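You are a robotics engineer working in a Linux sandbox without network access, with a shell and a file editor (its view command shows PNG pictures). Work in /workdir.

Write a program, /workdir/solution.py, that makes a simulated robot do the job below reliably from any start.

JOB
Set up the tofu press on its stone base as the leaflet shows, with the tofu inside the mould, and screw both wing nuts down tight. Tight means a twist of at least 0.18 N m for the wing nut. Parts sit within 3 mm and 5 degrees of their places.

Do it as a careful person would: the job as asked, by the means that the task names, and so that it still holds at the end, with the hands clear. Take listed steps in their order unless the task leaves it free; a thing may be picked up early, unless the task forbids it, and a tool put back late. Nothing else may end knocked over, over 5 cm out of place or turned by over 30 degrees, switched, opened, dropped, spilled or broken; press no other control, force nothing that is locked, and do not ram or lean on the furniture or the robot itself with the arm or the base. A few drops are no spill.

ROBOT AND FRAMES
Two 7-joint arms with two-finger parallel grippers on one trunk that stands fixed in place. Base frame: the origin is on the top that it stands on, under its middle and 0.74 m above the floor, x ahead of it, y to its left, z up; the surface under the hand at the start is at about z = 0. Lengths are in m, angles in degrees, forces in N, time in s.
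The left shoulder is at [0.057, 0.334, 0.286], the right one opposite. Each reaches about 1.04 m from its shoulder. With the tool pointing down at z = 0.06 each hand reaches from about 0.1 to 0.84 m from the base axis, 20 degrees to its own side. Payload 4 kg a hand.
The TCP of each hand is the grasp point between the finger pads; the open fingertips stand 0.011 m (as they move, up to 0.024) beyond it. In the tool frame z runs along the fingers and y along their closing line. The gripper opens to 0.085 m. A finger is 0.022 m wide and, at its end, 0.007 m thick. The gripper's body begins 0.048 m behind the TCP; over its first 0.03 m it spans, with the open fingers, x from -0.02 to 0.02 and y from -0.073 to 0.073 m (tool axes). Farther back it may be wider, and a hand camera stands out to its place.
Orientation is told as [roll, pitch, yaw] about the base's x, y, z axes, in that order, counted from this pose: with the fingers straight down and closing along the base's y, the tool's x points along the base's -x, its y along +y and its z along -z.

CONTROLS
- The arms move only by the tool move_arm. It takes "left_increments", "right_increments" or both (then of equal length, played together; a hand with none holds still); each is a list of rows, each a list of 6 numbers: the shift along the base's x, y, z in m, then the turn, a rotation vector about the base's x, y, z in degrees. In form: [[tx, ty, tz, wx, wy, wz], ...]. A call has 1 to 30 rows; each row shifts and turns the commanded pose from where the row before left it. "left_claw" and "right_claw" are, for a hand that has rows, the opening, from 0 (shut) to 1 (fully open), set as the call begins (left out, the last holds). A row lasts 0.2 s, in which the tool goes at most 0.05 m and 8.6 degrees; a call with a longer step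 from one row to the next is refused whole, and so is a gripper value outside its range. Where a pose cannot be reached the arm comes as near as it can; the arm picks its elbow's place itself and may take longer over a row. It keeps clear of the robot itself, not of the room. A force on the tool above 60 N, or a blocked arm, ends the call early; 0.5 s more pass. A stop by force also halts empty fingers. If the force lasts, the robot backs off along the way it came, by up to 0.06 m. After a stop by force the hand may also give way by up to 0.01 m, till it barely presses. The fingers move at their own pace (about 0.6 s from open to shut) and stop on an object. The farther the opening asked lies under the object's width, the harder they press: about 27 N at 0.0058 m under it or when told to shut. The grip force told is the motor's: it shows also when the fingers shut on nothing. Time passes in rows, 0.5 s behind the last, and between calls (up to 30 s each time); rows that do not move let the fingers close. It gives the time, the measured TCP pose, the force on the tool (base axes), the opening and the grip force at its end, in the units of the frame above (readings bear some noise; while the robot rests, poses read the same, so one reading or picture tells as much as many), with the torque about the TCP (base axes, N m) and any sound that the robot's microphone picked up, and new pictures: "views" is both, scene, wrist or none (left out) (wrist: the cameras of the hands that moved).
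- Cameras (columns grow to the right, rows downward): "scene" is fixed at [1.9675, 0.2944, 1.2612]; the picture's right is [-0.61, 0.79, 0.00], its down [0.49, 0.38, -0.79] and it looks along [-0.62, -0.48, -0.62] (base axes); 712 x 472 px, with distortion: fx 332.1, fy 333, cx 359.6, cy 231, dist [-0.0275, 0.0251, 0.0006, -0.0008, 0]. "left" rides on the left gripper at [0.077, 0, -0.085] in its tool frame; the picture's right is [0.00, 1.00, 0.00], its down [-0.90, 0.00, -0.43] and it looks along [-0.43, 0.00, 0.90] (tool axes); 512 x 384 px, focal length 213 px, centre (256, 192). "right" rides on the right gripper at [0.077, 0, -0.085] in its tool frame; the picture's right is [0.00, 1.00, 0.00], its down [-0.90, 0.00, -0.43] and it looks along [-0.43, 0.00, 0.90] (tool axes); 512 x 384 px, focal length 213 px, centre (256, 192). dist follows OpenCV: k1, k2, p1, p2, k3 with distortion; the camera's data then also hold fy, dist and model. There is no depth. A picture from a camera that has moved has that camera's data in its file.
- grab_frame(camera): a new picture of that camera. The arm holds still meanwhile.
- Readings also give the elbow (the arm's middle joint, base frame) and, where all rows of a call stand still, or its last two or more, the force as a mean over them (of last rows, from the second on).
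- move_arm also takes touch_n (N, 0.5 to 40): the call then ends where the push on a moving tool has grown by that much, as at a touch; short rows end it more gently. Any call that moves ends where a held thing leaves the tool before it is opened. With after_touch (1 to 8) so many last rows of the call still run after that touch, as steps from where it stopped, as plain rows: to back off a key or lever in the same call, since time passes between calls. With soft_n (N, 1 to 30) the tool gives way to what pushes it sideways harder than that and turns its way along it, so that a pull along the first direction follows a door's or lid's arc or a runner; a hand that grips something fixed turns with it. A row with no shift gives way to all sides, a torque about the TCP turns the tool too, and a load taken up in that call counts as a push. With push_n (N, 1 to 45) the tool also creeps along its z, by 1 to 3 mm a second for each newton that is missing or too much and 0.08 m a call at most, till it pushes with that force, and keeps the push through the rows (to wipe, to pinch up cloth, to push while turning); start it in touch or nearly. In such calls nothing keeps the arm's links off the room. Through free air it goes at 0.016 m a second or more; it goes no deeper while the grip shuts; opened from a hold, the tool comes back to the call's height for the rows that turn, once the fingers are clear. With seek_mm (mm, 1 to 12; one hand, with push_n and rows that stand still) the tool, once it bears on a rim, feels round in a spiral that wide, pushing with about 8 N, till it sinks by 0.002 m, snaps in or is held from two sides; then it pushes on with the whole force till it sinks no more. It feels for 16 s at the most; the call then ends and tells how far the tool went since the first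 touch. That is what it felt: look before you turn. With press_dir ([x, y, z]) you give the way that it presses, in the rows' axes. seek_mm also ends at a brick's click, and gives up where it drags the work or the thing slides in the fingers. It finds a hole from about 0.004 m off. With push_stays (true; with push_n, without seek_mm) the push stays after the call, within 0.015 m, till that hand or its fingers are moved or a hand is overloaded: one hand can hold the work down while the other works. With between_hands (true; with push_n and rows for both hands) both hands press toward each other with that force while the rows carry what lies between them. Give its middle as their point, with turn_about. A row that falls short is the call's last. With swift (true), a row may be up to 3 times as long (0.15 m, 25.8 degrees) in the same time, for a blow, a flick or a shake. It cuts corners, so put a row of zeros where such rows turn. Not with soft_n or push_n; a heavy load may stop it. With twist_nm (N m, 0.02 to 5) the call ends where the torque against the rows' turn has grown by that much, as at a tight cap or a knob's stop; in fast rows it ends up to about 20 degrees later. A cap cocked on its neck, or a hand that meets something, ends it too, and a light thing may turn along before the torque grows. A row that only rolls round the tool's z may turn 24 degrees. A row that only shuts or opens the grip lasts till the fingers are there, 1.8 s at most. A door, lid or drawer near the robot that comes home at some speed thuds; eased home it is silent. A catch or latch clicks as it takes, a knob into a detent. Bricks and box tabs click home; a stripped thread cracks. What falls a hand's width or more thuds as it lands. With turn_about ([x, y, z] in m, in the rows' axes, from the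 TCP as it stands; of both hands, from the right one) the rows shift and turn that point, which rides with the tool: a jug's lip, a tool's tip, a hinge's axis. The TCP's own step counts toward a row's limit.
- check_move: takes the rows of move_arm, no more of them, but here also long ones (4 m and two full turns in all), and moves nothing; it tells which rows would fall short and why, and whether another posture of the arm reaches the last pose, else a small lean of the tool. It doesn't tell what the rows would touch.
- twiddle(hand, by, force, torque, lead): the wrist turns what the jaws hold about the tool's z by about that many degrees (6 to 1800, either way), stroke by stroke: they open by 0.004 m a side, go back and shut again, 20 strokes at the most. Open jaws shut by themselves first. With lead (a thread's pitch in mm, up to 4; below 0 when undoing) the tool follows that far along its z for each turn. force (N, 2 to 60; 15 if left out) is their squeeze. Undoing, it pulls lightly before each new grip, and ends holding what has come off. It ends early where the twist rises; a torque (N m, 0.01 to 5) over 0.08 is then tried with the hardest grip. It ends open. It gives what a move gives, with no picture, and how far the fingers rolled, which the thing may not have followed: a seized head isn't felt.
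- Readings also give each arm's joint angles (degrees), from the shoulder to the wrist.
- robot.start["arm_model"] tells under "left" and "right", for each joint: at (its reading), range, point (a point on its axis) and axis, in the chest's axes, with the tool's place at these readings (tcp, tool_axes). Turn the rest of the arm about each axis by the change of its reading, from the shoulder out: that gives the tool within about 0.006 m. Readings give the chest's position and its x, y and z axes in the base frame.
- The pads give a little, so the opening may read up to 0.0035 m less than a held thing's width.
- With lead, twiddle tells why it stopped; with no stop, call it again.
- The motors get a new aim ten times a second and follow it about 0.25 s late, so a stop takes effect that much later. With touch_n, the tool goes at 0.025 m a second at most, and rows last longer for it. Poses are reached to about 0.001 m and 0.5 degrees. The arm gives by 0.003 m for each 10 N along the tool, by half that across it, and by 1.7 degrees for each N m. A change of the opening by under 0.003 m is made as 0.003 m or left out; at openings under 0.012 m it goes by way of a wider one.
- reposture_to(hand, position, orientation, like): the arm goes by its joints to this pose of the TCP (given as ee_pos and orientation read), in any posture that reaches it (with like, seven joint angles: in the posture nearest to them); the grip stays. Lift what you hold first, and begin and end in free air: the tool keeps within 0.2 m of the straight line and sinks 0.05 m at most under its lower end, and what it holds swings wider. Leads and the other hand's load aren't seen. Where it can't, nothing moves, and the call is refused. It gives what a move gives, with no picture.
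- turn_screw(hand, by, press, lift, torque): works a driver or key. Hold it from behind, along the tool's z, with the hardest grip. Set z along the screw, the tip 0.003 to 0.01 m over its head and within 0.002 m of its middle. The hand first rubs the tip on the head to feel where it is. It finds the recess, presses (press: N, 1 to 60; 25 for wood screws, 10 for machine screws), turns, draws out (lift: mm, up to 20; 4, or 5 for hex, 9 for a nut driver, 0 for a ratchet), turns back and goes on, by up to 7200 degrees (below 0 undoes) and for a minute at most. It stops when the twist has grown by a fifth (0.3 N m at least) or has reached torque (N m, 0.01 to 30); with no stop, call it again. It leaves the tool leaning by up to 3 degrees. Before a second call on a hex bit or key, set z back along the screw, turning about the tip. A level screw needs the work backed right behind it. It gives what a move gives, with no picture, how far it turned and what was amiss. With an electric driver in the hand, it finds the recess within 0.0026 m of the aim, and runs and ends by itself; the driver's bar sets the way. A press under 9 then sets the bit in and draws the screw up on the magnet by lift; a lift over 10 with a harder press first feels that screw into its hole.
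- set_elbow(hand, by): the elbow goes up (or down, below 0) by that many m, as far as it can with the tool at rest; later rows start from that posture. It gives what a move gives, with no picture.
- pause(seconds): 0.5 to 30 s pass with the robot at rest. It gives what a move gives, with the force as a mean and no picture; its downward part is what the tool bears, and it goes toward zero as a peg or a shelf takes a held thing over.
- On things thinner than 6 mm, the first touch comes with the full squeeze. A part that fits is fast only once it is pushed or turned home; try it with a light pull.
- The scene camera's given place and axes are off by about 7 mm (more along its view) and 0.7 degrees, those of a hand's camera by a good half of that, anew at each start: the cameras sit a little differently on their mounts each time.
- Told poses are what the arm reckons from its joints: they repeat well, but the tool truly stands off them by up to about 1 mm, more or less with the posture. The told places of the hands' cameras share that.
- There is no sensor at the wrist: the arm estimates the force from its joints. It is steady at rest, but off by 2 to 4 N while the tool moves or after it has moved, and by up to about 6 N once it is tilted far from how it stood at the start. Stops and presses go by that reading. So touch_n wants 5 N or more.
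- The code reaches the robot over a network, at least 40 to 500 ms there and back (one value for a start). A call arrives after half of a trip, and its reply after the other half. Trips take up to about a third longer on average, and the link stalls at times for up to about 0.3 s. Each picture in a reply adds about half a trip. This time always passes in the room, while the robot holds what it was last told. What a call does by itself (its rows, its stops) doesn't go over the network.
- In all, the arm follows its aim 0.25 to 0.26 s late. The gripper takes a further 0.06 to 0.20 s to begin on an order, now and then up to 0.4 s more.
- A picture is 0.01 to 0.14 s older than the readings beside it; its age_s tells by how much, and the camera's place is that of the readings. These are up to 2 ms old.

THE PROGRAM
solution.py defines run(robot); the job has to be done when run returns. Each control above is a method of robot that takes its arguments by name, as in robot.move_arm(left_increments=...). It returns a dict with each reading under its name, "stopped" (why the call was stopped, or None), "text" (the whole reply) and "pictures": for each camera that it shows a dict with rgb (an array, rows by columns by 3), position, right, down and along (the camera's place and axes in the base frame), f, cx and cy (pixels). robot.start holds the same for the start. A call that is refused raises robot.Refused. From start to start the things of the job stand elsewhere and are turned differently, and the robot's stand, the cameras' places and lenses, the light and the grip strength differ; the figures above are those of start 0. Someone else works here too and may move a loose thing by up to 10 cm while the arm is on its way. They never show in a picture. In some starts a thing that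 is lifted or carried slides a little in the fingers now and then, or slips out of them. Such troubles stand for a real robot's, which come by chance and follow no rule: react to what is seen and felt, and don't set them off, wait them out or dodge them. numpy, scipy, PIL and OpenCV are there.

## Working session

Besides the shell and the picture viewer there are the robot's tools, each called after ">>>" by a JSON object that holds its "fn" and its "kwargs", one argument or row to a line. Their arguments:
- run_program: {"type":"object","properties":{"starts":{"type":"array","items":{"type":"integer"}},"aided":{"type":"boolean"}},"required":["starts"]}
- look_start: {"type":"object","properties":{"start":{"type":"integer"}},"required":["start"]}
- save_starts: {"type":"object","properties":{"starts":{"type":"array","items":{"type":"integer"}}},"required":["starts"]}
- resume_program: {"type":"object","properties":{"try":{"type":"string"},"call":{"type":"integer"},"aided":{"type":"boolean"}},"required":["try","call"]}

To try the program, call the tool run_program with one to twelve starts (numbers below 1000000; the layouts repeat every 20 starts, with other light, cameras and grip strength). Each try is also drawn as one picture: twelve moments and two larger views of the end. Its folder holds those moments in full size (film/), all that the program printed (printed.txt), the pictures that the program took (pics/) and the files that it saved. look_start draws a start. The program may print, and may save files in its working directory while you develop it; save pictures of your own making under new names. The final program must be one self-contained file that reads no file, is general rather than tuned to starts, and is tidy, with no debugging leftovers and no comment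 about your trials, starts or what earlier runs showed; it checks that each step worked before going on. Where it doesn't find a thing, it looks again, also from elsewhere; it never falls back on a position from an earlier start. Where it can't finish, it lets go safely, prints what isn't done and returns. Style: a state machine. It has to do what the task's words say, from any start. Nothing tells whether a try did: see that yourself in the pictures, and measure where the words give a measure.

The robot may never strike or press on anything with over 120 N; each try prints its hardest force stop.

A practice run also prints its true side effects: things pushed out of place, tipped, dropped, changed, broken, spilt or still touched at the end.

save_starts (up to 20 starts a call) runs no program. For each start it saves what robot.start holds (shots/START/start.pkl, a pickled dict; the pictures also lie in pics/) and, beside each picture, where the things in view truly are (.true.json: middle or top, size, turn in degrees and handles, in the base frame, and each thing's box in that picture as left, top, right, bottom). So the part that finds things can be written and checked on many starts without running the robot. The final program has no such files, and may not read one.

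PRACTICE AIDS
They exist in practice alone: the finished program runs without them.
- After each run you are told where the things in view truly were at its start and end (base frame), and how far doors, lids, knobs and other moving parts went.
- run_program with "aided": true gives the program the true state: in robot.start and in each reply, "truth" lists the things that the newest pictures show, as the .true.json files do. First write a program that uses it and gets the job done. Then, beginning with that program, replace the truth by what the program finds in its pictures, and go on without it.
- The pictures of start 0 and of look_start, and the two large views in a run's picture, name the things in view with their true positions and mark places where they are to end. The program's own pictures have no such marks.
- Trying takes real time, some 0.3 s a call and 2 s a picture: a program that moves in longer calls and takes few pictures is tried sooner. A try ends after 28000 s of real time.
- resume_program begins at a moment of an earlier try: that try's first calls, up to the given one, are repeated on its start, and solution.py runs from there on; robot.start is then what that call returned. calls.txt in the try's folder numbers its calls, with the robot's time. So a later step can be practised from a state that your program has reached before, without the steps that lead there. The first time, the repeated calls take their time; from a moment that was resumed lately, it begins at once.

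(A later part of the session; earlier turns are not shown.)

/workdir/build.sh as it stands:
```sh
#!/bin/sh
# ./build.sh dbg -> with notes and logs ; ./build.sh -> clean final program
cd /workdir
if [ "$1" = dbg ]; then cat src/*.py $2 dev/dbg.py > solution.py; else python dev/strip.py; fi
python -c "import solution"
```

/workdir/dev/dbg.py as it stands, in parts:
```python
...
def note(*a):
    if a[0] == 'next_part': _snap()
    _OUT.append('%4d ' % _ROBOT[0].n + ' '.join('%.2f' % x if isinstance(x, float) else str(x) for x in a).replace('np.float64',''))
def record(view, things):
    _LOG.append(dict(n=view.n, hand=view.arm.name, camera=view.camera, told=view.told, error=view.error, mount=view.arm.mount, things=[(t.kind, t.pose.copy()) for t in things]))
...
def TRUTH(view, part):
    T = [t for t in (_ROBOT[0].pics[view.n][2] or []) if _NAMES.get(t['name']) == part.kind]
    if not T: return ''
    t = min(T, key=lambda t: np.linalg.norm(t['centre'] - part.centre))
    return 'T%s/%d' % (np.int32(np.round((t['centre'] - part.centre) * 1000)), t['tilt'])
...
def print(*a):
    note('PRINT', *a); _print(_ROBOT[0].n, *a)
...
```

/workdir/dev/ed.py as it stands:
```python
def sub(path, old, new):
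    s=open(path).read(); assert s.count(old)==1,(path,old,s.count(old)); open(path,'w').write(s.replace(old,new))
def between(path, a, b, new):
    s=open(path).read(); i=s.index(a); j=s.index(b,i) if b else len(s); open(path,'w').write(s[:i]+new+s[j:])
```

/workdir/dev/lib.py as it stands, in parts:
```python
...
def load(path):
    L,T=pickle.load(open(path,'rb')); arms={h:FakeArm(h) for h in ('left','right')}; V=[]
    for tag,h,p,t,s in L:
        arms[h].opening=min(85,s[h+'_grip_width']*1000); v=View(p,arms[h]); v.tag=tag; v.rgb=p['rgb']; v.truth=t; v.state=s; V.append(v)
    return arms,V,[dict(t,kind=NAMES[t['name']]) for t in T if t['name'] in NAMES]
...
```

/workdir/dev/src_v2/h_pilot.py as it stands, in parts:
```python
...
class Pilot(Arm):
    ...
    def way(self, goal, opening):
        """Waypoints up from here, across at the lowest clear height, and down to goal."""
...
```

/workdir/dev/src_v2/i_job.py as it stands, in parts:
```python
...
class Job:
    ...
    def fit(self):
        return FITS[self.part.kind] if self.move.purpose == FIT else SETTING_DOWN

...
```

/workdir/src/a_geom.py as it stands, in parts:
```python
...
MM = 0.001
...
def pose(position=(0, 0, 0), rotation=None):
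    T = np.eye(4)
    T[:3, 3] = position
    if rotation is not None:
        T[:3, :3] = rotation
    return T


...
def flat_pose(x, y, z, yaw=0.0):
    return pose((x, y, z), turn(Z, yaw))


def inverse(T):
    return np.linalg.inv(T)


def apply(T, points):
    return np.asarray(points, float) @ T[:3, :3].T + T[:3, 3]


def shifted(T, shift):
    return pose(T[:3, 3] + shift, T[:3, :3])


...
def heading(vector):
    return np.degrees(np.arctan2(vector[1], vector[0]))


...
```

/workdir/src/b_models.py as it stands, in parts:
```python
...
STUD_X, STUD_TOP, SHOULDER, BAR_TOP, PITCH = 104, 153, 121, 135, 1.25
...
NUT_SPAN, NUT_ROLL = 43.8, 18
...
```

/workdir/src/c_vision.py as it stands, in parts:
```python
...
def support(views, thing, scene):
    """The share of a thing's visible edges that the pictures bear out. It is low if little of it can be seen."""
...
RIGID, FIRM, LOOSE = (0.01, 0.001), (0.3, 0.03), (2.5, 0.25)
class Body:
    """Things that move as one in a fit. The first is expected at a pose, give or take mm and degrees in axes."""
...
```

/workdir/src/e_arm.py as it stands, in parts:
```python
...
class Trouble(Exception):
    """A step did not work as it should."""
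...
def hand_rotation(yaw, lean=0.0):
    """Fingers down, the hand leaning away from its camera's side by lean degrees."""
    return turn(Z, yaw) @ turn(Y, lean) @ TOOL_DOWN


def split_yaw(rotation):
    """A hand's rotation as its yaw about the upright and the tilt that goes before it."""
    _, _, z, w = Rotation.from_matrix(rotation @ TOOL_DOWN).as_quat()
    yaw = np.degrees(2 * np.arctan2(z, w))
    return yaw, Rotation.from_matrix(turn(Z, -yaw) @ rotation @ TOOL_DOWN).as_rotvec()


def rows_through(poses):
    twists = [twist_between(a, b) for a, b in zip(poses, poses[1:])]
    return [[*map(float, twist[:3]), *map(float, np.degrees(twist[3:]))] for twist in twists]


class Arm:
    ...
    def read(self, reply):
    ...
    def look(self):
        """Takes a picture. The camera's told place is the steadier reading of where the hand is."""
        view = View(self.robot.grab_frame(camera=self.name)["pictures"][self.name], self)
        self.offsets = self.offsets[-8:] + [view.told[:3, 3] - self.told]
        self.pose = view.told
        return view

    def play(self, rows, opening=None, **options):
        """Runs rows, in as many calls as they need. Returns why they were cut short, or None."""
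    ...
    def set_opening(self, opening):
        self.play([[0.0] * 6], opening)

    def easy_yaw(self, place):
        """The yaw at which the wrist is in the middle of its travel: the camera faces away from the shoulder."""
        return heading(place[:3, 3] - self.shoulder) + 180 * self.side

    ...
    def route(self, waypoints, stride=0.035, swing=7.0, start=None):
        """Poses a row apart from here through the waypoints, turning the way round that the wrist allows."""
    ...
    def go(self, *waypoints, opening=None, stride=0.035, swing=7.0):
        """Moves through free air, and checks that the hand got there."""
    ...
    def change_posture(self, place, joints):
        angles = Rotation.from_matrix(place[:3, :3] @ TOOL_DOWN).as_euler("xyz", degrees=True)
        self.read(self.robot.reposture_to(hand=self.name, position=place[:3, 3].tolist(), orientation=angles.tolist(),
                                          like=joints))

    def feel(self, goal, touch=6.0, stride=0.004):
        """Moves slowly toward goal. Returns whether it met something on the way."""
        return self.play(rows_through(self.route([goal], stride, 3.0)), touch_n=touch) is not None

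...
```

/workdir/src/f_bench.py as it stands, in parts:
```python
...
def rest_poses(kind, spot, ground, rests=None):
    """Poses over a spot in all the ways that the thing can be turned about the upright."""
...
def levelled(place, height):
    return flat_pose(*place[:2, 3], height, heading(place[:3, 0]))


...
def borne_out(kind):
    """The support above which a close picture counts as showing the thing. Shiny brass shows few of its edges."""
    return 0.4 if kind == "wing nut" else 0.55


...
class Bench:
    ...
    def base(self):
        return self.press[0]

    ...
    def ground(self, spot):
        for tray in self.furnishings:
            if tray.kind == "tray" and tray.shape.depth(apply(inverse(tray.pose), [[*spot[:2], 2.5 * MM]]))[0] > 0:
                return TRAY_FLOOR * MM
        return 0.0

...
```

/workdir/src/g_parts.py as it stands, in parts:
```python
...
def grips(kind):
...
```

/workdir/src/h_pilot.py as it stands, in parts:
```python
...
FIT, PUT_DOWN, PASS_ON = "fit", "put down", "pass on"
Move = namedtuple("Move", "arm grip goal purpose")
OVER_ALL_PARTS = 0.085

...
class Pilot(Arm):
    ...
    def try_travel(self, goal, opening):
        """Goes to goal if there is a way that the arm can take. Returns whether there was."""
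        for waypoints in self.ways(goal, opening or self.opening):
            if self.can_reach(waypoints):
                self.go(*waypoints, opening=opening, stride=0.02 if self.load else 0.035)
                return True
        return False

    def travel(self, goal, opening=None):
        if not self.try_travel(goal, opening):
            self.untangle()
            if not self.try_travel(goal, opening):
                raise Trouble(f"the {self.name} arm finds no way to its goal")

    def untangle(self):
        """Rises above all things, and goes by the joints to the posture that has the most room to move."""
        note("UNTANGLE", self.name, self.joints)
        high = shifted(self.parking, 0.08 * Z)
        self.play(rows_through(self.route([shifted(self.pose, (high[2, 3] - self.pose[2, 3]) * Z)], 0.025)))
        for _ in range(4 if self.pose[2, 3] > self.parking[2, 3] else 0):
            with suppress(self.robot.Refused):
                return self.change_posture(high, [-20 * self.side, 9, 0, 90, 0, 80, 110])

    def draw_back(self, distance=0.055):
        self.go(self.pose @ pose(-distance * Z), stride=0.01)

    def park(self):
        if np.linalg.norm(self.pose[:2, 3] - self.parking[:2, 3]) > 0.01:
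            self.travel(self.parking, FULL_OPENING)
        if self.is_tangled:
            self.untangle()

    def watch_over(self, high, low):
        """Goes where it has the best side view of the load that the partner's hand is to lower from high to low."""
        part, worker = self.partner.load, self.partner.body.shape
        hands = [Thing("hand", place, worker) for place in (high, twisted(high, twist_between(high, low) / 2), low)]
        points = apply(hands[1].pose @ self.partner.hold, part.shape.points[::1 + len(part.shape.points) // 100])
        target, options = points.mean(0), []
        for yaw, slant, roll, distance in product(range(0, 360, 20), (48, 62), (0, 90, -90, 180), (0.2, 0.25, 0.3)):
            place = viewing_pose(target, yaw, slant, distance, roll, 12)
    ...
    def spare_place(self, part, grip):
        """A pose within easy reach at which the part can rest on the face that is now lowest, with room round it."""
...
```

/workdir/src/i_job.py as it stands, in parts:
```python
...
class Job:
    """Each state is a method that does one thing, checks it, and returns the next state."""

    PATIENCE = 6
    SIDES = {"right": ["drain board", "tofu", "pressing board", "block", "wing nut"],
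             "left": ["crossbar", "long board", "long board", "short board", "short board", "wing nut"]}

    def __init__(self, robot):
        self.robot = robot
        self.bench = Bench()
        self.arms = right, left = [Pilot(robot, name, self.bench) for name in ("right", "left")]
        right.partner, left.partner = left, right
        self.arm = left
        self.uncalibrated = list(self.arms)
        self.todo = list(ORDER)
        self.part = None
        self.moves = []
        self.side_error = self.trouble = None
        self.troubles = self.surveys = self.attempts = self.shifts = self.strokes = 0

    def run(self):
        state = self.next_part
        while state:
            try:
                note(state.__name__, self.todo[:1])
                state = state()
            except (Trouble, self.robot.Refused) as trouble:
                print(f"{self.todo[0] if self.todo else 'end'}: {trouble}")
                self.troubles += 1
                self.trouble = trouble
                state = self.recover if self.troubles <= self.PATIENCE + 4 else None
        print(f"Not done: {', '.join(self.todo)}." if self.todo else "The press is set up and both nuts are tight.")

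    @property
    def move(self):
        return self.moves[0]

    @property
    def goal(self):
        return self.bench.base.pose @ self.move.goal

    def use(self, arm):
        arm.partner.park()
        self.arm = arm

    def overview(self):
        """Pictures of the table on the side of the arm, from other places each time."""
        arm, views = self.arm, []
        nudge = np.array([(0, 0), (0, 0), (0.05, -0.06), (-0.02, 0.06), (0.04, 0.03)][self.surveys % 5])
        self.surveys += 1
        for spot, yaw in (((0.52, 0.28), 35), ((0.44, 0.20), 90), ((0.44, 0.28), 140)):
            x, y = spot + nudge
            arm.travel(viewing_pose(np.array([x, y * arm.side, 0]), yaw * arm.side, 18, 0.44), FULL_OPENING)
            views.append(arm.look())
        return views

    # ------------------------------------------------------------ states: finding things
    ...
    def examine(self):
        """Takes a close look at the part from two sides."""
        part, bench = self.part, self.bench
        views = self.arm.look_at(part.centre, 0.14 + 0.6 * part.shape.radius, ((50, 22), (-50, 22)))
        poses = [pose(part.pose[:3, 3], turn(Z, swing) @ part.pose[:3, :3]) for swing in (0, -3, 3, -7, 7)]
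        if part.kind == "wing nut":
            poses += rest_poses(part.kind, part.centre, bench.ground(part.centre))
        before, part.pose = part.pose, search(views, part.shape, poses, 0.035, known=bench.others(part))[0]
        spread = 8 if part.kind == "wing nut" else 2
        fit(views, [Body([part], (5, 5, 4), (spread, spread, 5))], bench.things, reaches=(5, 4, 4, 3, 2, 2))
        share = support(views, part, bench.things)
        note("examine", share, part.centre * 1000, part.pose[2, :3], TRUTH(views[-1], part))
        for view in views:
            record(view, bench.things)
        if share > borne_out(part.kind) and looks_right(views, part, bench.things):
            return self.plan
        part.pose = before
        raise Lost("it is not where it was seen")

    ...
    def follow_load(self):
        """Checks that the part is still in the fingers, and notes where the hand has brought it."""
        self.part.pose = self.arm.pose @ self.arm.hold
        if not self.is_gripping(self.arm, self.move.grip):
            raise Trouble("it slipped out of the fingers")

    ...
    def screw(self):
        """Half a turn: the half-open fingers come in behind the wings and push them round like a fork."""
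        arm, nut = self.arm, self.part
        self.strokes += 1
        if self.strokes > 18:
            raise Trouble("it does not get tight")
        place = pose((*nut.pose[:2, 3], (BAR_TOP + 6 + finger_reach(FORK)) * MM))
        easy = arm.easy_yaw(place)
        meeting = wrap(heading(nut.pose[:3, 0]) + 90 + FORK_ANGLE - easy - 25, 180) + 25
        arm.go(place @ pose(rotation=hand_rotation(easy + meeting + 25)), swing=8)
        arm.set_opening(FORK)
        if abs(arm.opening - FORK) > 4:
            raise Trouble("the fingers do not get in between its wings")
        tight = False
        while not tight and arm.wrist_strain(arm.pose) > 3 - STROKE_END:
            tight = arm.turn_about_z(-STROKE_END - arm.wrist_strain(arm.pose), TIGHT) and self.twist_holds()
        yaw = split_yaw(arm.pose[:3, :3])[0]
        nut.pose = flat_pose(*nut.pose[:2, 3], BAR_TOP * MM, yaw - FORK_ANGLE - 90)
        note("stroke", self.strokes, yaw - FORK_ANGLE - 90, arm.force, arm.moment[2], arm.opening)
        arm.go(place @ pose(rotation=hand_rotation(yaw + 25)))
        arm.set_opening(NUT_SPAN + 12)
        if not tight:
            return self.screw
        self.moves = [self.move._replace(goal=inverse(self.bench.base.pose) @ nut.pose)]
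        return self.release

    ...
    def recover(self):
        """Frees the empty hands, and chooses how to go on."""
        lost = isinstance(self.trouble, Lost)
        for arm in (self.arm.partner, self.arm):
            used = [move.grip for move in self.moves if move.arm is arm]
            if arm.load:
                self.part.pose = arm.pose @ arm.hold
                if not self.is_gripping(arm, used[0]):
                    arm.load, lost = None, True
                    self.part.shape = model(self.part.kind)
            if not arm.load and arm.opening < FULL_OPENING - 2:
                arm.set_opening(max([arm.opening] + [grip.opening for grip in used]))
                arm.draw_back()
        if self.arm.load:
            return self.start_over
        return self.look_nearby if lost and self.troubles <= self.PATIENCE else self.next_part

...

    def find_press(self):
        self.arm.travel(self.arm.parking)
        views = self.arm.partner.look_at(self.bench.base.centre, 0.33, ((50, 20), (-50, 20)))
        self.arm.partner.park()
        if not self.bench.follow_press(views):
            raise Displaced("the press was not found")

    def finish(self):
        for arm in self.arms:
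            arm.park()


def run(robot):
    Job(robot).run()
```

```bash
cd /workdir && ./n 029_start7 160 420 "$(cat X)|watch"
```

```text
 160 pick 0.94 [-0.08 0.27 0.77] 9.90 43.70 [-0.3 0.1 0.9] T[1 1 1]/0
 165 SOUND heard: thud
 166 DROPPED long board 8 30 [536.05 262.8 257.39]
 166 PRINT long board: dropped on purpose
 168 look_nearby long board
 177 stray 0.01 0.57 [528.41 281.28 33.7] [0.01 0.13 0.99] T[9 0 1]/8
 177 stray 0.01 0.57 [528.41 281.28 33.7] [0.01 0.13 0.99] T[9 0 1]/8
 177 stray 0.01 0.57 [528.41 281.28 33.7] [0.01 0.13 0.99] T[9 0 1]/8
 177 stray 0.01 0.57 [528.41 281.28 33.7] [0.01 0.13 0.99] T[9 0 1]/8
 177 stray 0.01 0.58 [681.03 323.36 36.72] [-0.2 0.25 -0.95] T[-144 -42 -2]/8
 177 stray 0.03 0.58 [681.03 323.36 36.72] [-0.2 0.25 -0.95] T[-144 -42 -2]/8
 177 stray 0.03 0.58 [681.03 323.36 36.72] [-0.2 0.25 -0.95] T[-144 -42 -2]/8
 177 stray 0.03 0.58 [681.03 323.36 36.72] [-0.2 0.25 -0.95] T[-144 -42 -2]/8
 177 stray 0.03 0.58 [681.03 323.36 36.72] [-0.2 0.25 -0.95] T[-144 -42 -2]/8
 177 stray 0.03 0.58 [681.03 323.36 36.72] [-0.2 0.25 -0.95] T[-144 -42 -2]/8
 177 stray 0.05 0.58 [681.03 323.36 36.72] [-0.2 0.25 -0.95] T[-144 -42 -2]/8
 177 stray 0.05 0.58 [681.03 323.36 36.72] [-0.2 0.25 -0.95] T[-144 -42 -2]/8
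 177 stray 0.05 0.58 [681.03 323.36 36.72] [-0.2 0.25 -0.95] T[-144 -42 -2]/8
 177 stray 0.05 0.58 [681.03 323.36 36.72] [-0.2 0.25 -0.95] T[-144 -42 -2]/8
 177 stray 0.05 0.58 [673.17 314.89 61.98] [-0.17 0.25 -0.95] T[-136 -34 -27]/8
 177 stray 0.07 0.58 [673.17 314.89 61.98] [-0.17 0.25 -0.95] T[-136 -34 -27]/8
 177 stray 0.07 0.58 [673.17 314.89 61.98] [-0.17 0.25 -0.95] T[-136 -34 -27]/8
 177 stray 0.07 0.58 [673.17 314.89 61.98] [-0.17 0.25 -0.95] T[-136 -34 -27]/8
 177 stray 0.07 0.58 [673.17 314.89 61.98] [-0.17 0.25 -0.95] T[-136 -34 -27]/8
 177 stray 0.07 0.58 [673.17 314.89 61.98] [-0.17 0.25 -0.95] T[-136 -34 -27]/8
 177 stray 0.10 0.58 [673.17 314.89 61.98] [-0.17 0.25 -0.95] T[-136 -34 -27]/8
 177 stray 0.10 0.58 [673.17 314.89 61.98] [-0.17 0.25 -0.95] T[-136 -34 -27]/8
 177 stray 0.10 0.58 [673.17 314.89 61.98] [-0.17 0.25 -0.95] T[-136 -34 -27]/8
 177 stray 0.10 0.58 [673.17 314.89 61.98] [-0.17 0.25 -0.95] T[-136 -34 -27]/8
 177 stray 0.10 0.58 [673.17 314.89 61.98] [-0.17 0.25 -0.95] T[-136 -34 -27]/8
 177 stray 0.12 0.58 [673.17 314.89 61.98] [-0.17 0.25 -0.95] T[-136 -34 -27]/8
 177 stray 0.12 0.58 [673.17 314.89 61.98] [-0.17 0.25 -0.95] T[-136 -34 -27]/8
 177 stray 0.12 0.58 [673.17 314.89 61.98] [-0.17 0.25 -0.95] T[-136 -34 -27]/8
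 177 stray 0.12 0.58 [673.17 314.89 61.98] [-0.17 0.25 -0.95] T[-136 -34 -27]/8
 177 stray 0.12 0.58 [673.17 314.89 61.98] [-0.17 0.25 -0.95] T[-136 -34 -27]/8
 183 examine 0.29 [708.48 312.06 64.58] [-0.16 0.25 -0.96] T[-171 -31 -30]/8
 183 PRINT long board: it is not where it was seen
 183 look_nearby long board
 192 stray 0.01 0 None None None
 192 stray 0.01 0.53 [561.79 284.45 25.3] [0.13 0.51 0.85] T[-25 -3 10]/8
 192 stray 0.01 0.53 [561.79 284.45 25.3] [0.13 0.51 0.85] T[-25 -3 10]/8
 192 stray 0.01 0.53 [561.79 284.45 25.3] [0.13 0.51 0.85] T[-25 -3 10]/8
 192 stray 0.01 0.53 [561.79 284.45 25.3] [0.13 0.51 0.85] T[-25 -3 10]/8
 192 stray 0.03 0.53 [561.79 284.45 25.3] [0.13 0.51 0.85] T[-25 -3 10]/8
 192 stray 0.03 0.53 [561.79 284.45 25.3] [0.13 0.51 0.85] T[-25 -3 10]/8
 192 stray 0.03 0.53 [561.79 284.45 25.3] [0.13 0.51 0.85] T[-25 -3 10]/8
 192 stray 0.03 0.64 [566.62 259.07 34.23] [0.06 0.49 -0.87] T[-30 22 1]/8
 192 stray 0.03 0.64 [566.62 259.07 34.23] [0.06 0.49 -0.87] T[-30 22 1]/8
 192 stray 0.05 0.64 [566.62 259.07 34.23] [0.06 0.49 -0.87] T[-30 22 1]/8
 192 stray 0.05 0.64 [566.62 259.07 34.23] [0.06 0.49 -0.87] T[-30 22 1]/8
 192 stray 0.05 0.64 [566.62 259.07 34.23] [0.06 0.49 -0.87] T[-30 22 1]/8
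 192 stray 0.05 0.64 [566.62 259.07 34.23] [0.06 0.49 -0.87] T[-30 22 1]/8
 192 stray 0.05 0.64 [566.62 259.07 34.23] [0.06 0.49 -0.87] T[-30 22 1]/8
 192 stray 0.07 0.64 [566.62 259.07 34.23] [0.06 0.49 -0.87] T[-30 22 1]/8
 192 stray 0.07 0.64 [566.62 259.07 34.23] [0.06 0.49 -0.87] T[-30 22 1]/8
 192 stray 0.07 0.64 [566.62 259.07 34.23] [0.06 0.49 -0.87] T[-30 22 1]/8
 192 stray 0.07 0.64 [566.62 259.07 34.23] [0.06 0.49 -0.87] T[-30 22 1]/8
 192 stray 0.07 0.64 [566.62 259.07 34.23] [0.06 0.49 -0.87] T[-30 22 1]/8
 192 stray 0.10 0.64 [566.62 259.07 34.23] [0.06 0.49 -0.87] T[-30 22 1]/8
 192 stray 0.10 0.64 [566.62 259.07 34.23] [0.06 0.49 -0.87] T[-30 22 1]/8
 192 stray 0.10 0.64 [566.62 259.07 34.23] [0.06 0.49 -0.87] T[-30 22 1]/8
 192 stray 0.10 0.64 [566.62 259.07 34.23] [0.06 0.49 -0.87] T[-30 22 1]/8
 192 stray 0.10 0.64 [566.62 259.07 34.23] [0.06 0.49 -0.87] T[-30 22 1]/8
 192 stray 0.12 0.64 [566.62 259.07 34.23] [0.06 0.49 -0.87] T[-30 22 1]/8
 192 stray 0.12 0.64 [566.62 259.07 34.23] [0.06 0.49 -0.87] T[-30 22 1]/8
 192 stray 0.12 0.64 [566.62 259.07 34.23] [0.06 0.49 -0.87] T[-30 22 1]/8
 192 stray 0.12 0.64 [566.62 259.07 34.23] [0.06 0.49 -0.87] T[-30 22 1]/8
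 192 stray 0.12 0.64 [566.62 259.07 34.23] [0.06 0.49 -0.87] T[-30 22 1]/8
 198 examine 0.27 [540.89 268.76 34.36] [0.03 0.49 -0.87] T[-4 12 1]/8
 198 PRINT long board: it is not where it was seen
 198 look_nearby long board
 207 stray 0.01 0.83 [536.1 280.96 34.58] [0. -0.13 0.99] T[1 0 0]/8
 207 stray 0.01 0.83 [536.1 280.96 34.58] [0. -0.13 0.99] T[1 0 0]/8
 207 stray 0.01 0.83 [536.1 280.96 34.58] [0. -0.13 0.99] T[1 0 0]/8
 207 stray 0.01 0.83 [536.1 280.96 34.58] [0. -0.13 0.99] T[1 0 0]/8
 207 stray 0.01 0.83 [536.1 280.96 34.58] [0. -0.13 0.99] T[1 0 0]/8
 213 examine 0.82 [536.23 280.91 34.59] [0. -0.13 0.99] T[1 0 0]/8
 213 plan [('left', 'fit', 0, 69, [494, -9, 30])]
 220 pick 0.93 [-0.35 -0.2 0.53] 9.90 44.00 [0.5 -0.7 1.6] T[1 0 1]/8
 227 spot [468 -157 226] [0.13 0.74 -0.66] 3.17
 270 INSPECT long board 0.80 [-0.47 -0.13 0.25] [-0.06 0.07 -0.36] T[1 0 0]/0
 276 examine 0.85 [489.46 279.96 34.04] [0. 0. 1.] T[1 0 1]/0
 276 plan [('left', 'fit', 0, 69, [534, 44, 29])]
 283 pick 0.95 [0.01 0.83 0.04] 9.90 43.70 [-0.4 -1.2 0.] T[1 0 1]/0
 290 spot [460 -85 225] [0.37 0.65 -0.66] 2.78
 336 INSPECT long board 0.75 [-0.19 -0.31 0.18] [0.04 -0.05 -0.31] T[1 1 1]/0
 342 examine 0.85 [639.32 279.83 34.58] [0. 0.01 1.] T[1 0 0]/0
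 342 plan [('left', 'fit', 5, 50, [470, 49, 29])]
 349 pick 0.97 [-0.15 -0.81 0.45] 9.90 43.70 [-0.8 -1.1 0.4] T[1 0 0]/0
 355 DROPPED short board 9 21 [569.89 179.66 186.27]
 355 PRINT short board: dropped on purpose
 357 look_nearby short board
 366 stray 0.01 0.54 [671.95 263.61 47.55] [-0.03 -0.23 0.97] T[-82 16 -13]/0
 366 stray 0.01 0.75 [627.27 83.16 21.27] [0.2 0.95 0.25] T[1 0 0]/80
 366 stray 0.01 0.80 [627.11 82.94 19.85] [0.21 0.96 0.18] T[1 0 1]/80
 366 stray 0.01 0.80 [627.11 82.94 19.85] [0.21 0.96 0.18] T[1 0 1]/80
 366 stray 0.01 0.80 [627.11 82.94 19.85] [0.21 0.96 0.18] T[1 0 1]/80
 372 examine 0.83 [627.06 83.12 20.1] [0.21 0.96 0.16] T[1 0 1]/80
 372 plan [('left', 'pass on', (11.25), 25, [462, 262, 89]), ('right', 'fit', 4, 71, [470, 49, 29])]
 379 pick 0.87 [-0.12 -0.38 0.24] 60.00 44.20 [1.4 -0.1 1.9] T[1 0 1]/80
 383 take_over short board
 390 pick 0.82 [-0.24 0.46 -0.56] 9.90 43.80 [-0.6 1.2 2.8] T[-1 -2 1]/48
 394 check: left hand would fall short: row 1 (row 1: joint 6 at its end (1 is at the shoulder); short by 0.017 m and 1.0 degrees; another posture of the arm reaches the 
 395 check: left hand would fall short: row 1, 2, 3 (row 1: joint 6 at its end (1 is at the shoulder); short by 0.017 m and 1.0 degrees; another posture of the arm reache
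 396 check: left hand would fall short: row 1 (row 1: joint 6 at its end (1 is at the shoulder); short by 0.017 m and 1.0 degrees; another posture of the arm reaches the 
 396 UNTANGLE left [-23.5 59.4 -35.4 62.2 4.8 102.9 70.1]
 398 check: left hand would fall short: row 1 (row 1: joint 6 at its end (1 is at the shoulder); short by 0.011 m and 0.0 degrees; another posture of the arm reaches the 
 399 check: left hand would fall short: row 1, 2, 3 (row 1: joint 6 at its end (1 is at the shoulder); short by 0.011 m and 0.0 degrees; another posture of the arm reache
 400 check: left hand would fall short: row 1 (row 1: joint 6 at its end (1 is at the shoulder); short by 0.011 m and 0.0 degrees; another posture of the arm reaches the 
 400 PRINT short board: the left arm finds no way to its goal
 402 PRINT short board: the left hand did not reach its goal (out of reach)
 404 PRINT short board: the left hand did not reach its goal (out of reach)
 406 PRINT short board: the left hand did not reach its goal (out of reach)
 408 PRINT short board: the left hand did not reach its goal (out of reach)
 410 PRINT short board: the left hand did not reach its goal (out of reach)
 412 PRINT short board: the left hand did not reach its goal (out of reach)
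 414 PRINT short board: the left hand did not reach its goal (out of reach)
 416 PRINT short board: the left hand did not reach its goal (out of reach)
 418 PRINT short board: the left hand did not reach its goal (out of reach)
 418 PRINT Not done: short board, short board, pressing board, block, crossbar, wing nut, wing nut.
 418 cpu 678.75
```

```bash
cd /workdir && cp -r src dev/src_v3 && cat src/c_vision.py
```

```text
# ---------------------------------------------------------------- pictures and the edges in them

class View:
    """A picture from a hand's camera. error is the small twist by which the hand stood off its told pose."""

    def __init__(self, picture, arm):
        self.arm = arm
        self.hand_shape = hand_model(round(arm.opening))
        self.image = cv2.GaussianBlur(np.float32(picture["rgb"]) / 110, (0, 0), 0.6)
        self.focal = picture["f"]
        self.middle = np.array([picture["cx"], picture["cy"]]) - 0.5
        axes = Rotation.from_matrix(np.c_[picture["right"], picture["down"], picture["along"]]).as_matrix()
        self.told = pose(picture["position"], axes) @ inverse(CAMERA)
        self.error = np.zeros(6)

    @property
    def hand(self):
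        return twisted(self.told, self.error)

    @property
    def camera(self):
        return self.hand @ self.arm.mount

    def project(self, points):
        local = apply(inverse(self.camera), points)
        local[:, 2] = np.maximum(local[:, 2], MM)
        return local[:, :2] / local[:, 2:] * self.focal + self.middle, local

    def sample(self, pixels, interpolation=cv2.INTER_LINEAR):
        flat = np.float32(pixels).reshape(len(pixels), -1, 2)
        colours = cv2.remap(self.image, flat, None, interpolation, borderMode=cv2.BORDER_REPLICATE)
        return colours.reshape(*pixels.shape[:-1], 3)

    def in_sight(self, points, others):
        """Which points lie in the picture, hidden neither by the hand nor by the other things."""
        pixels, local = self.project(points)
        height, width = self.image.shape[:2]
        seen = (local[:, 2] > 0.02) & (pixels > 3).all(1) & (pixels < (width - 4, height - 4)).all(1)
        eye = self.camera[:3, 3]
        covers = [(self.hand_shape.solids[2:], self.hand, self.arm.outline_margin)]
        for solids, place, margin in covers + [(other.shape.solids, other.pose, -0.3 * MM) for other in others]:
            back = inverse(place)
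            seen[seen] = ~blocked(solids, apply(back, eye), apply(back, points[seen]), margin)
        return seen

    def masked(self, things=(), floor=0.0):
        """The picture with a fourth layer: 0 where the hand shows, or what stands up above floor; 1 elsewhere."""
        mask = np.pad(np.ones(np.array(self.image.shape[:2]) - 2, np.float32), 1)
        pieces = [apply(self.hand, solid.corners) for solid in self.hand_shape.solids[2:]]
        pieces += [apply(thing.pose, solid.corners) for thing in things for solid in thing.shape.solids]
        for corners in pieces:
            pixels, local = self.project(corners)
            if local[:, 2].max() > 0.02 and corners[:, 2].max() > floor + 14 * MM:
                cv2.fillConvexPoly(mask, cv2.convexHull(np.int32(pixels.clip(-9000, 9000))), 0)
        return np.dstack([np.sqrt(self.image + 0.05), cv2.erode(mask, np.ones((4, 4)))])

    def facing_edges(self, shape, place):
        """Indices of the model's edge points that face the camera and that it does not hide itself."""
        eye = apply(inverse(place), self.camera[:3, 3])
        a, b = (((eye - shape.points) * face).sum(1) > 0 for face in (shape.face_a, shape.face_b))
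        facing = np.flatnonzero(np.where(shape.rounded, a != b, a | b))
        return facing[~blocked(shape.solids, eye, shape.points[facing], -0.1 * MM)]

    def visible_edges(self, thing, scene):
        facing = self.facing_edges(thing.shape, thing.pose)
        others = [other for other in scene if other is not thing]
        return facing[self.in_sight(apply(thing.pose, thing.shape.points[facing]), others)]

    def track(self, thing, chosen, reach):
        """Looks for the picture's edge up to reach pixels to either side of the chosen model points."""
        points = apply(thing.pose, thing.shape.points[chosen])
        pixels, local = self.project(points)
        along = unit(self.project(points + 0.1 * MM * thing.shape.tangents[chosen] @ thing.pose[:3, :3].T)[0] - pixels)
        across = along[:, ::-1] * (-1, 1)
        steps = np.arange(-reach - 1, reach + 1.01, 0.5)
        grid = (pixels[:, None, None] + steps[:, None, None] * across[:, None, None]
                + np.arange(-1.5, 2)[:, None] * along[:, None, None])
        patch = self.sample(grid, cv2.INTER_CUBIC)
        profile = patch.mean(2)
        slope = np.linalg.norm(profile[:, 2:] - profile[:, :-2], axis=2)
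        before, here, after = slope[:, :-2], slope[:, 1:-1], slope[:, 2:]
        steps = steps[2:-2]
        lengthwise = np.linalg.norm(patch[:, 2:-2, -1] - patch[:, 2:-2, 0], axis=2) / 3
        strength = (here > before) * (here >= after) * np.maximum(here - 1.5 * lengthwise, 0)
        merit = np.sqrt(strength) * np.exp(-(steps / reach) ** 2)
        best = np.arange(len(points)), merit.argmax(1)
        bend = np.minimum(before[best] - 2 * here[best] + after[best], -1e-6)
        offset = steps[best[1]] + np.clip((before[best] - after[best]) / bend, -1, 1) / 4
        gradient = np.c_[across, -(across * local[:, :2]).sum(1) / local[:, 2]] * self.focal / local[:, 2:]
        return Edges(points, pixels, along, offset, strength[best], gradient @ self.camera[:3, :3].T)


Edges = namedtuple("Edges", "points pixels along offset strength gradient")


def crowded(tracks):
    """Per track, the edge points that have a parallel neighbour too near to be told apart from it."""
    pixels, along = np.vstack([edges.pixels for edges in tracks]), np.vstack([edges.along for edges in tracks])
    a, b = cKDTree(pixels).query_pairs(4.5, output_type="ndarray").T
    apart = np.abs(((pixels[b] - pixels[a]) * along[a, ::-1] * (-1, 1)).sum(1))
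    close = (np.abs((along[a] * along[b]).sum(1)) > 0.95) & (apart > 0.5) & (apart < 2.6)
    marked = np.zeros(len(pixels), bool)
    marked[a[close]] = marked[b[close]] = True
    return np.split(marked, np.cumsum([len(edges.pixels) for edges in tracks])[:-1])


def support(views, thing, scene):
    """The share of a thing's visible edges that the pictures bear out. It is low if little of it can be seen."""
    hits, facing = [], 0
    for view in views:
        facing += len(view.facing_edges(thing.shape, thing.pose))
        chosen = view.visible_edges(thing, scene)
        if len(chosen):
            edges = view.track(thing, chosen, 3)
            hits += list(np.clip(edges.strength / 0.08, 0, 1) * np.exp(-edges.offset ** 4))
    return sum(hits) / max(len(hits), 0.5 * facing / len(views), 1)


def tint(views, thing, scene):
    """A thing's redness, yellowness and brightness at points all over it, against the grey of the stone."""
    colours = [np.zeros((0, 3))]
    for view in views:
        points = apply(thing.pose, thing.shape.core)
        points = points[view.in_sight(points, [other for other in scene if other is not thing])]
        if len(points):
            colours.append(view.sample(view.project(points)[0]) / view.arm.grey)
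    red, green, blue = np.vstack(colours).T + 0.01
    return np.log(red / green), np.log(green / blue), green


# ---------------------------------------------------------------- fitting models to edges

# How far (mm, degrees) a view's pose may give way in a fit.
RIGID, FIRM, LOOSE = (0.01, 0.001), (0.3, 0.03), (2.5, 0.25)


class Body:
    """Things that move as one in a fit. The first is expected at a pose, give or take mm and degrees in axes."""

    def __init__(self, things, mm, degrees, expected=None, axes=np.eye(3)):
        self.things = things
        self.expected = things[0].pose if expected is None else expected
        self.stiffness = stiffness(mm, degrees, axes)

    def move(self, twist):
        origin = pose(self.things[0].pose[:3, 3])
        change = twisted(origin, twist) @ inverse(origin)
        for thing in self.things:
            thing.pose = change @ thing.pose


def stiffness(mm, degrees, axes=np.eye(3)):
    spread = np.r_[np.ones(3) * mm * MM, np.radians(np.ones(3) * degrees)]
    turned = np.kron(np.eye(2), axes)
    return turned @ np.diag(spread ** -2) @ turned.T


def fit(views, bodies, scene, reaches=(4, 3, 3, 2, 2), view_play=FIRM, calibrate=None):
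    """Moves the bodies, the views' errors and, to calibrate it, an arm's camera mount till models and edges agree."""
    unknowns = [*bodies, *views, calibrate]
    slot = {id(unknown): np.arange(6) + 6 * number for number, unknown in enumerate(unknowns)}
    members = [(body, thing) for body in bodies for thing in body.things]
    for round_, reach in enumerate(reaches):
        if round_ in (0, len(reaches) // 2):
            chosen = {(view, thing): view.visible_edges(thing, scene) for view in views for _, thing in members}
        normal, pull = np.zeros((6 * len(unknowns),) * 2), np.zeros(6 * len(unknowns))

        def hold(unknown, spring, stretch):
            normal[np.ix_(slot[id(unknown)], slot[id(unknown)])] += spring
            pull[slot[id(unknown)]] += spring @ stretch

        for view, play in zip(views, np.broadcast_to(view_play, (len(views), 2))):
            shown = [(body, thing) for body, thing in members if len(chosen[view, thing])]
            tracks = [view.track(thing, chosen[view, thing], reach) for _, thing in shown]
            for (body, _), edges, unclear in zip(shown, tracks, crowded(tracks) if tracks else []):
                weight = (np.minimum(edges.strength / 0.25, 1) ** 2 * np.where(unclear, 0.1, 1)
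                          / (1 + (edges.offset / (0.35 * reach)) ** 2) ** 2)
                about = [np.c_[edges.gradient, np.cross(edges.points - origin[:3, 3], edges.gradient)]
                         for origin in (body.things[0].pose, view.hand, view.camera)]
                to_hand = np.kron(np.eye(2), view.hand[:3, :3]) * (view.arm is calibrate)
                jacobian = np.c_[about[0], -about[1], -about[2] @ to_hand]
                columns = np.r_[slot[id(body)], slot[id(view)], slot[id(calibrate)]]
                normal[np.ix_(columns, columns)] += jacobian.T @ (jacobian * weight[:, None])
                pull[columns] += jacobian.T @ (weight * edges.offset)
            hold(view, stiffness(*play), -view.error)
        for body in bodies:
            hold(body, body.stiffness, twist_between(body.things[0].pose, body.expected))
        hold(calibrate, stiffness(5, 0.5), twist_between(calibrate.mount if calibrate else CAMERA, CAMERA))
        step = np.linalg.solve(normal, pull)
        for body in bodies:
            body.move(step[slot[id(body)]])
        for view in views:
            view.error = view.error + step[slot[id(view)]]
        if calibrate:
            calibrate.mount = twisted(calibrate.mount, step[slot[id(calibrate)]])
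```

```bash
cd /workdir && cat > /tmp/e1.py <<'EOF'
exec(open('dev/ed.py').read())
H='src/h_pilot.py'; J='src/i_job.py'
between(H,'    def travel(self, goal, opening=None):','    def draw_back(','''    def travel(self, goal, opening=None):
        remedies = [self.untangle, self.rise]
        while not self.try_travel(goal, opening):
            if not remedies:
                raise Trouble(f"the {self.name} arm finds no way to its goal")
            remedies.pop()()

    def rise(self):
        """Goes up above all things as far as it can, and turns the fingers down on the way."""
        note("RISE", self.name, self.joints)
        top = pose((*self.pose[:2, 3], OVER_ALL_THINGS), hand_rotation(split_yaw(self.pose[:3, :3])[0]))
        clear = shifted(self.pose, min(OVER_ALL_THINGS - self.pose[2, 3], 0.08) * Z)
        self.play(rows_through(self.route([clear, top], 0.025)))

    def untangle(self):
        """Goes by the joints to the posture that has the most room to move."""
        note("UNTANGLE", self.name, self.joints)
        self.rise()
        for _ in range(4 if self.pose[2, 3] > OVER_ALL_THINGS - 0.1 else 0):
            with suppress(self.robot.Refused):
                return self.change_posture(shifted(self.parking, 0.08 * Z), [-20 * self.side, 9, 0, 90, 0, 80, 110])

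    def let_go(self):
        """Sets its load down on whatever is below."""
        height = apply(self.pose @ self.hold, self.load.shape.corners)[:, 2].min()
        self.feel(shifted(self.pose, -height * Z), touch=5)
        self.set_opening(self.opening + 9)
        self.load = None
        self.draw_back()

''')
sub(H,'OVER_ALL_PARTS = 0.085','OVER_ALL_PARTS, OVER_ALL_THINGS = 0.085, 0.36')
sub(J,'PATIENCE = 6','PATIENCE = 8')
between(J,'        state = self.next_part\n        while state:','    @property\n    def move','''        state = self.next_part
        while state:
            try:
                note(state.__name__, self.todo[:1])
                state = state()
            except (Trouble, ValueError, self.robot.Refused) as trouble:
                print(f"{self.todo[0]}: {trouble}")
                if isinstance(trouble, ValueError): note("Error", __import__("traceback").format_exc()[-900:])  #DBG
                self.troubles += 1
                self.trouble = trouble
                state = self.recover if self.troubles <= self.PATIENCE + 3 else self.finish

''')
sub(J,'''        if part.kind == "wing nut":
            poses += rest_poses(part.kind, part.centre, bench.ground(part.centre))
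''','''        if part.kind == "wing nut":
            lowest = apply(part.pose, part.shape.corners)[:, 2].min()
            poses += rest_poses(part.kind, part.centre, lowest if lowest > 0.018 else bench.ground(part.centre))
''')
sub(J,'''            return self.plan
        part.pose = before''','''            return self.return_to_nut if self.is_on_stud() else self.plan
        part.pose = before''')
sub(J,'''        self.strokes = 0
        return self.screw

''','''        self.strokes = 0
        view = arm.look()
        fit([view], [Body([nut], (0.7, 0.7, 2), (1, 1, 8))], self.bench.things, view_play=RIGID)
        note("on stud", support([view], nut, self.bench.things), (nut.pose[:3, 3] - self.goal[:3, 3]) * 1000, TRUTH(view, nut))
        record(view, self.bench.things)
        if support([view], nut, self.bench.things) < borne_out(nut.kind):
            raise Trouble("it does not stay on the stud")
        nut.pose = flat_pose(*self.goal[:3, 3], heading(nut.pose[:3, 0]))
        return self.screw

    def is_on_stud(self):
        """Whether the part is a nut that sits on a stud, and has not been turned there in vain."""
        seen = inverse(self.bench.base.pose) @ self.part.pose
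        x, y, z = seen[:3, 3] / MM
        return (self.part.kind == "wing nut" and seen[2, 2] > 0.96 and np.hypot(abs(x) - STUD_X, y) < 3
                and z < BAR_TOP + (10 if self.strokes <= self.STROKES else 5))

    def return_to_nut(self):
        above = shifted(levelled(self.part.pose, BAR_TOP * MM), 0.065 * Z)
        self.arm.travel(pose(above[:3, 3], hand_rotation(self.arm.easy_yaw(above))), NUT_SPAN + 12)
        self.moves = [Move(self.arm, grips("wing nut")[0], None, FIT)]
        self.strokes = 0
        return self.screw

''')
sub(J,'if self.strokes > 18:','if self.strokes > self.STROKES:')
sub(J,'    PATIENCE = 8\n','    PATIENCE, STROKES = 8, 18\n')
sub(J,'''                arm.draw_back()
        if self.arm.load:''','''                with suppress(Trouble):
                    arm.draw_back()
        if self.arm.load:''')
between(J,'        arm.partner.park()\n        arm.go(shifted(arm.pose, 0.02 * Z), stride=0.005)','    def find_press','''        arm.partner.park()
        with suppress(Trouble):
            arm.go(shifted(arm.pose, 0.02 * Z), stride=0.005)
        if isinstance(self.trouble, Displaced):
            self.find_press()
        self.attempts += 3
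        self.follow_load()
        if self.attempts > 5 or self.troubles > self.PATIENCE:
            place = arm.spare_place(self.part, self.move.grip)
            if place is not None:
                self.moves = [self.move._replace(goal=inverse(self.bench.base.pose) @ place, purpose=PUT_DOWN)]
        return self.carry

''')
between(J,'    def finish(self):','\n\ndef run(robot)','''    def finish(self):
        """Lets go of what a hand may still hold, takes both hands out of the way, and reports."""
        for arm in (self.arm, self.arm.partner):
            for step in [arm.let_go] * bool(arm.load) + [arm.park]:
                with suppress(Trouble, ValueError, self.robot.Refused):
                    step()
        print(f"Not done: {', '.join(self.todo)}." if self.todo else "The press is set up and both nuts are tight.")
''')
EOF
python /tmp/e1.py && sed -i 's/\$(grep -ac UNTANGLE \$d\/notes.txt) unt,/$(grep -ac UNTANGLE $d\/notes.txt) unt, $(grep -ac RISE $d\/notes.txt) rise,/' s && ./build.sh dbg
```

```text
(no output)
```

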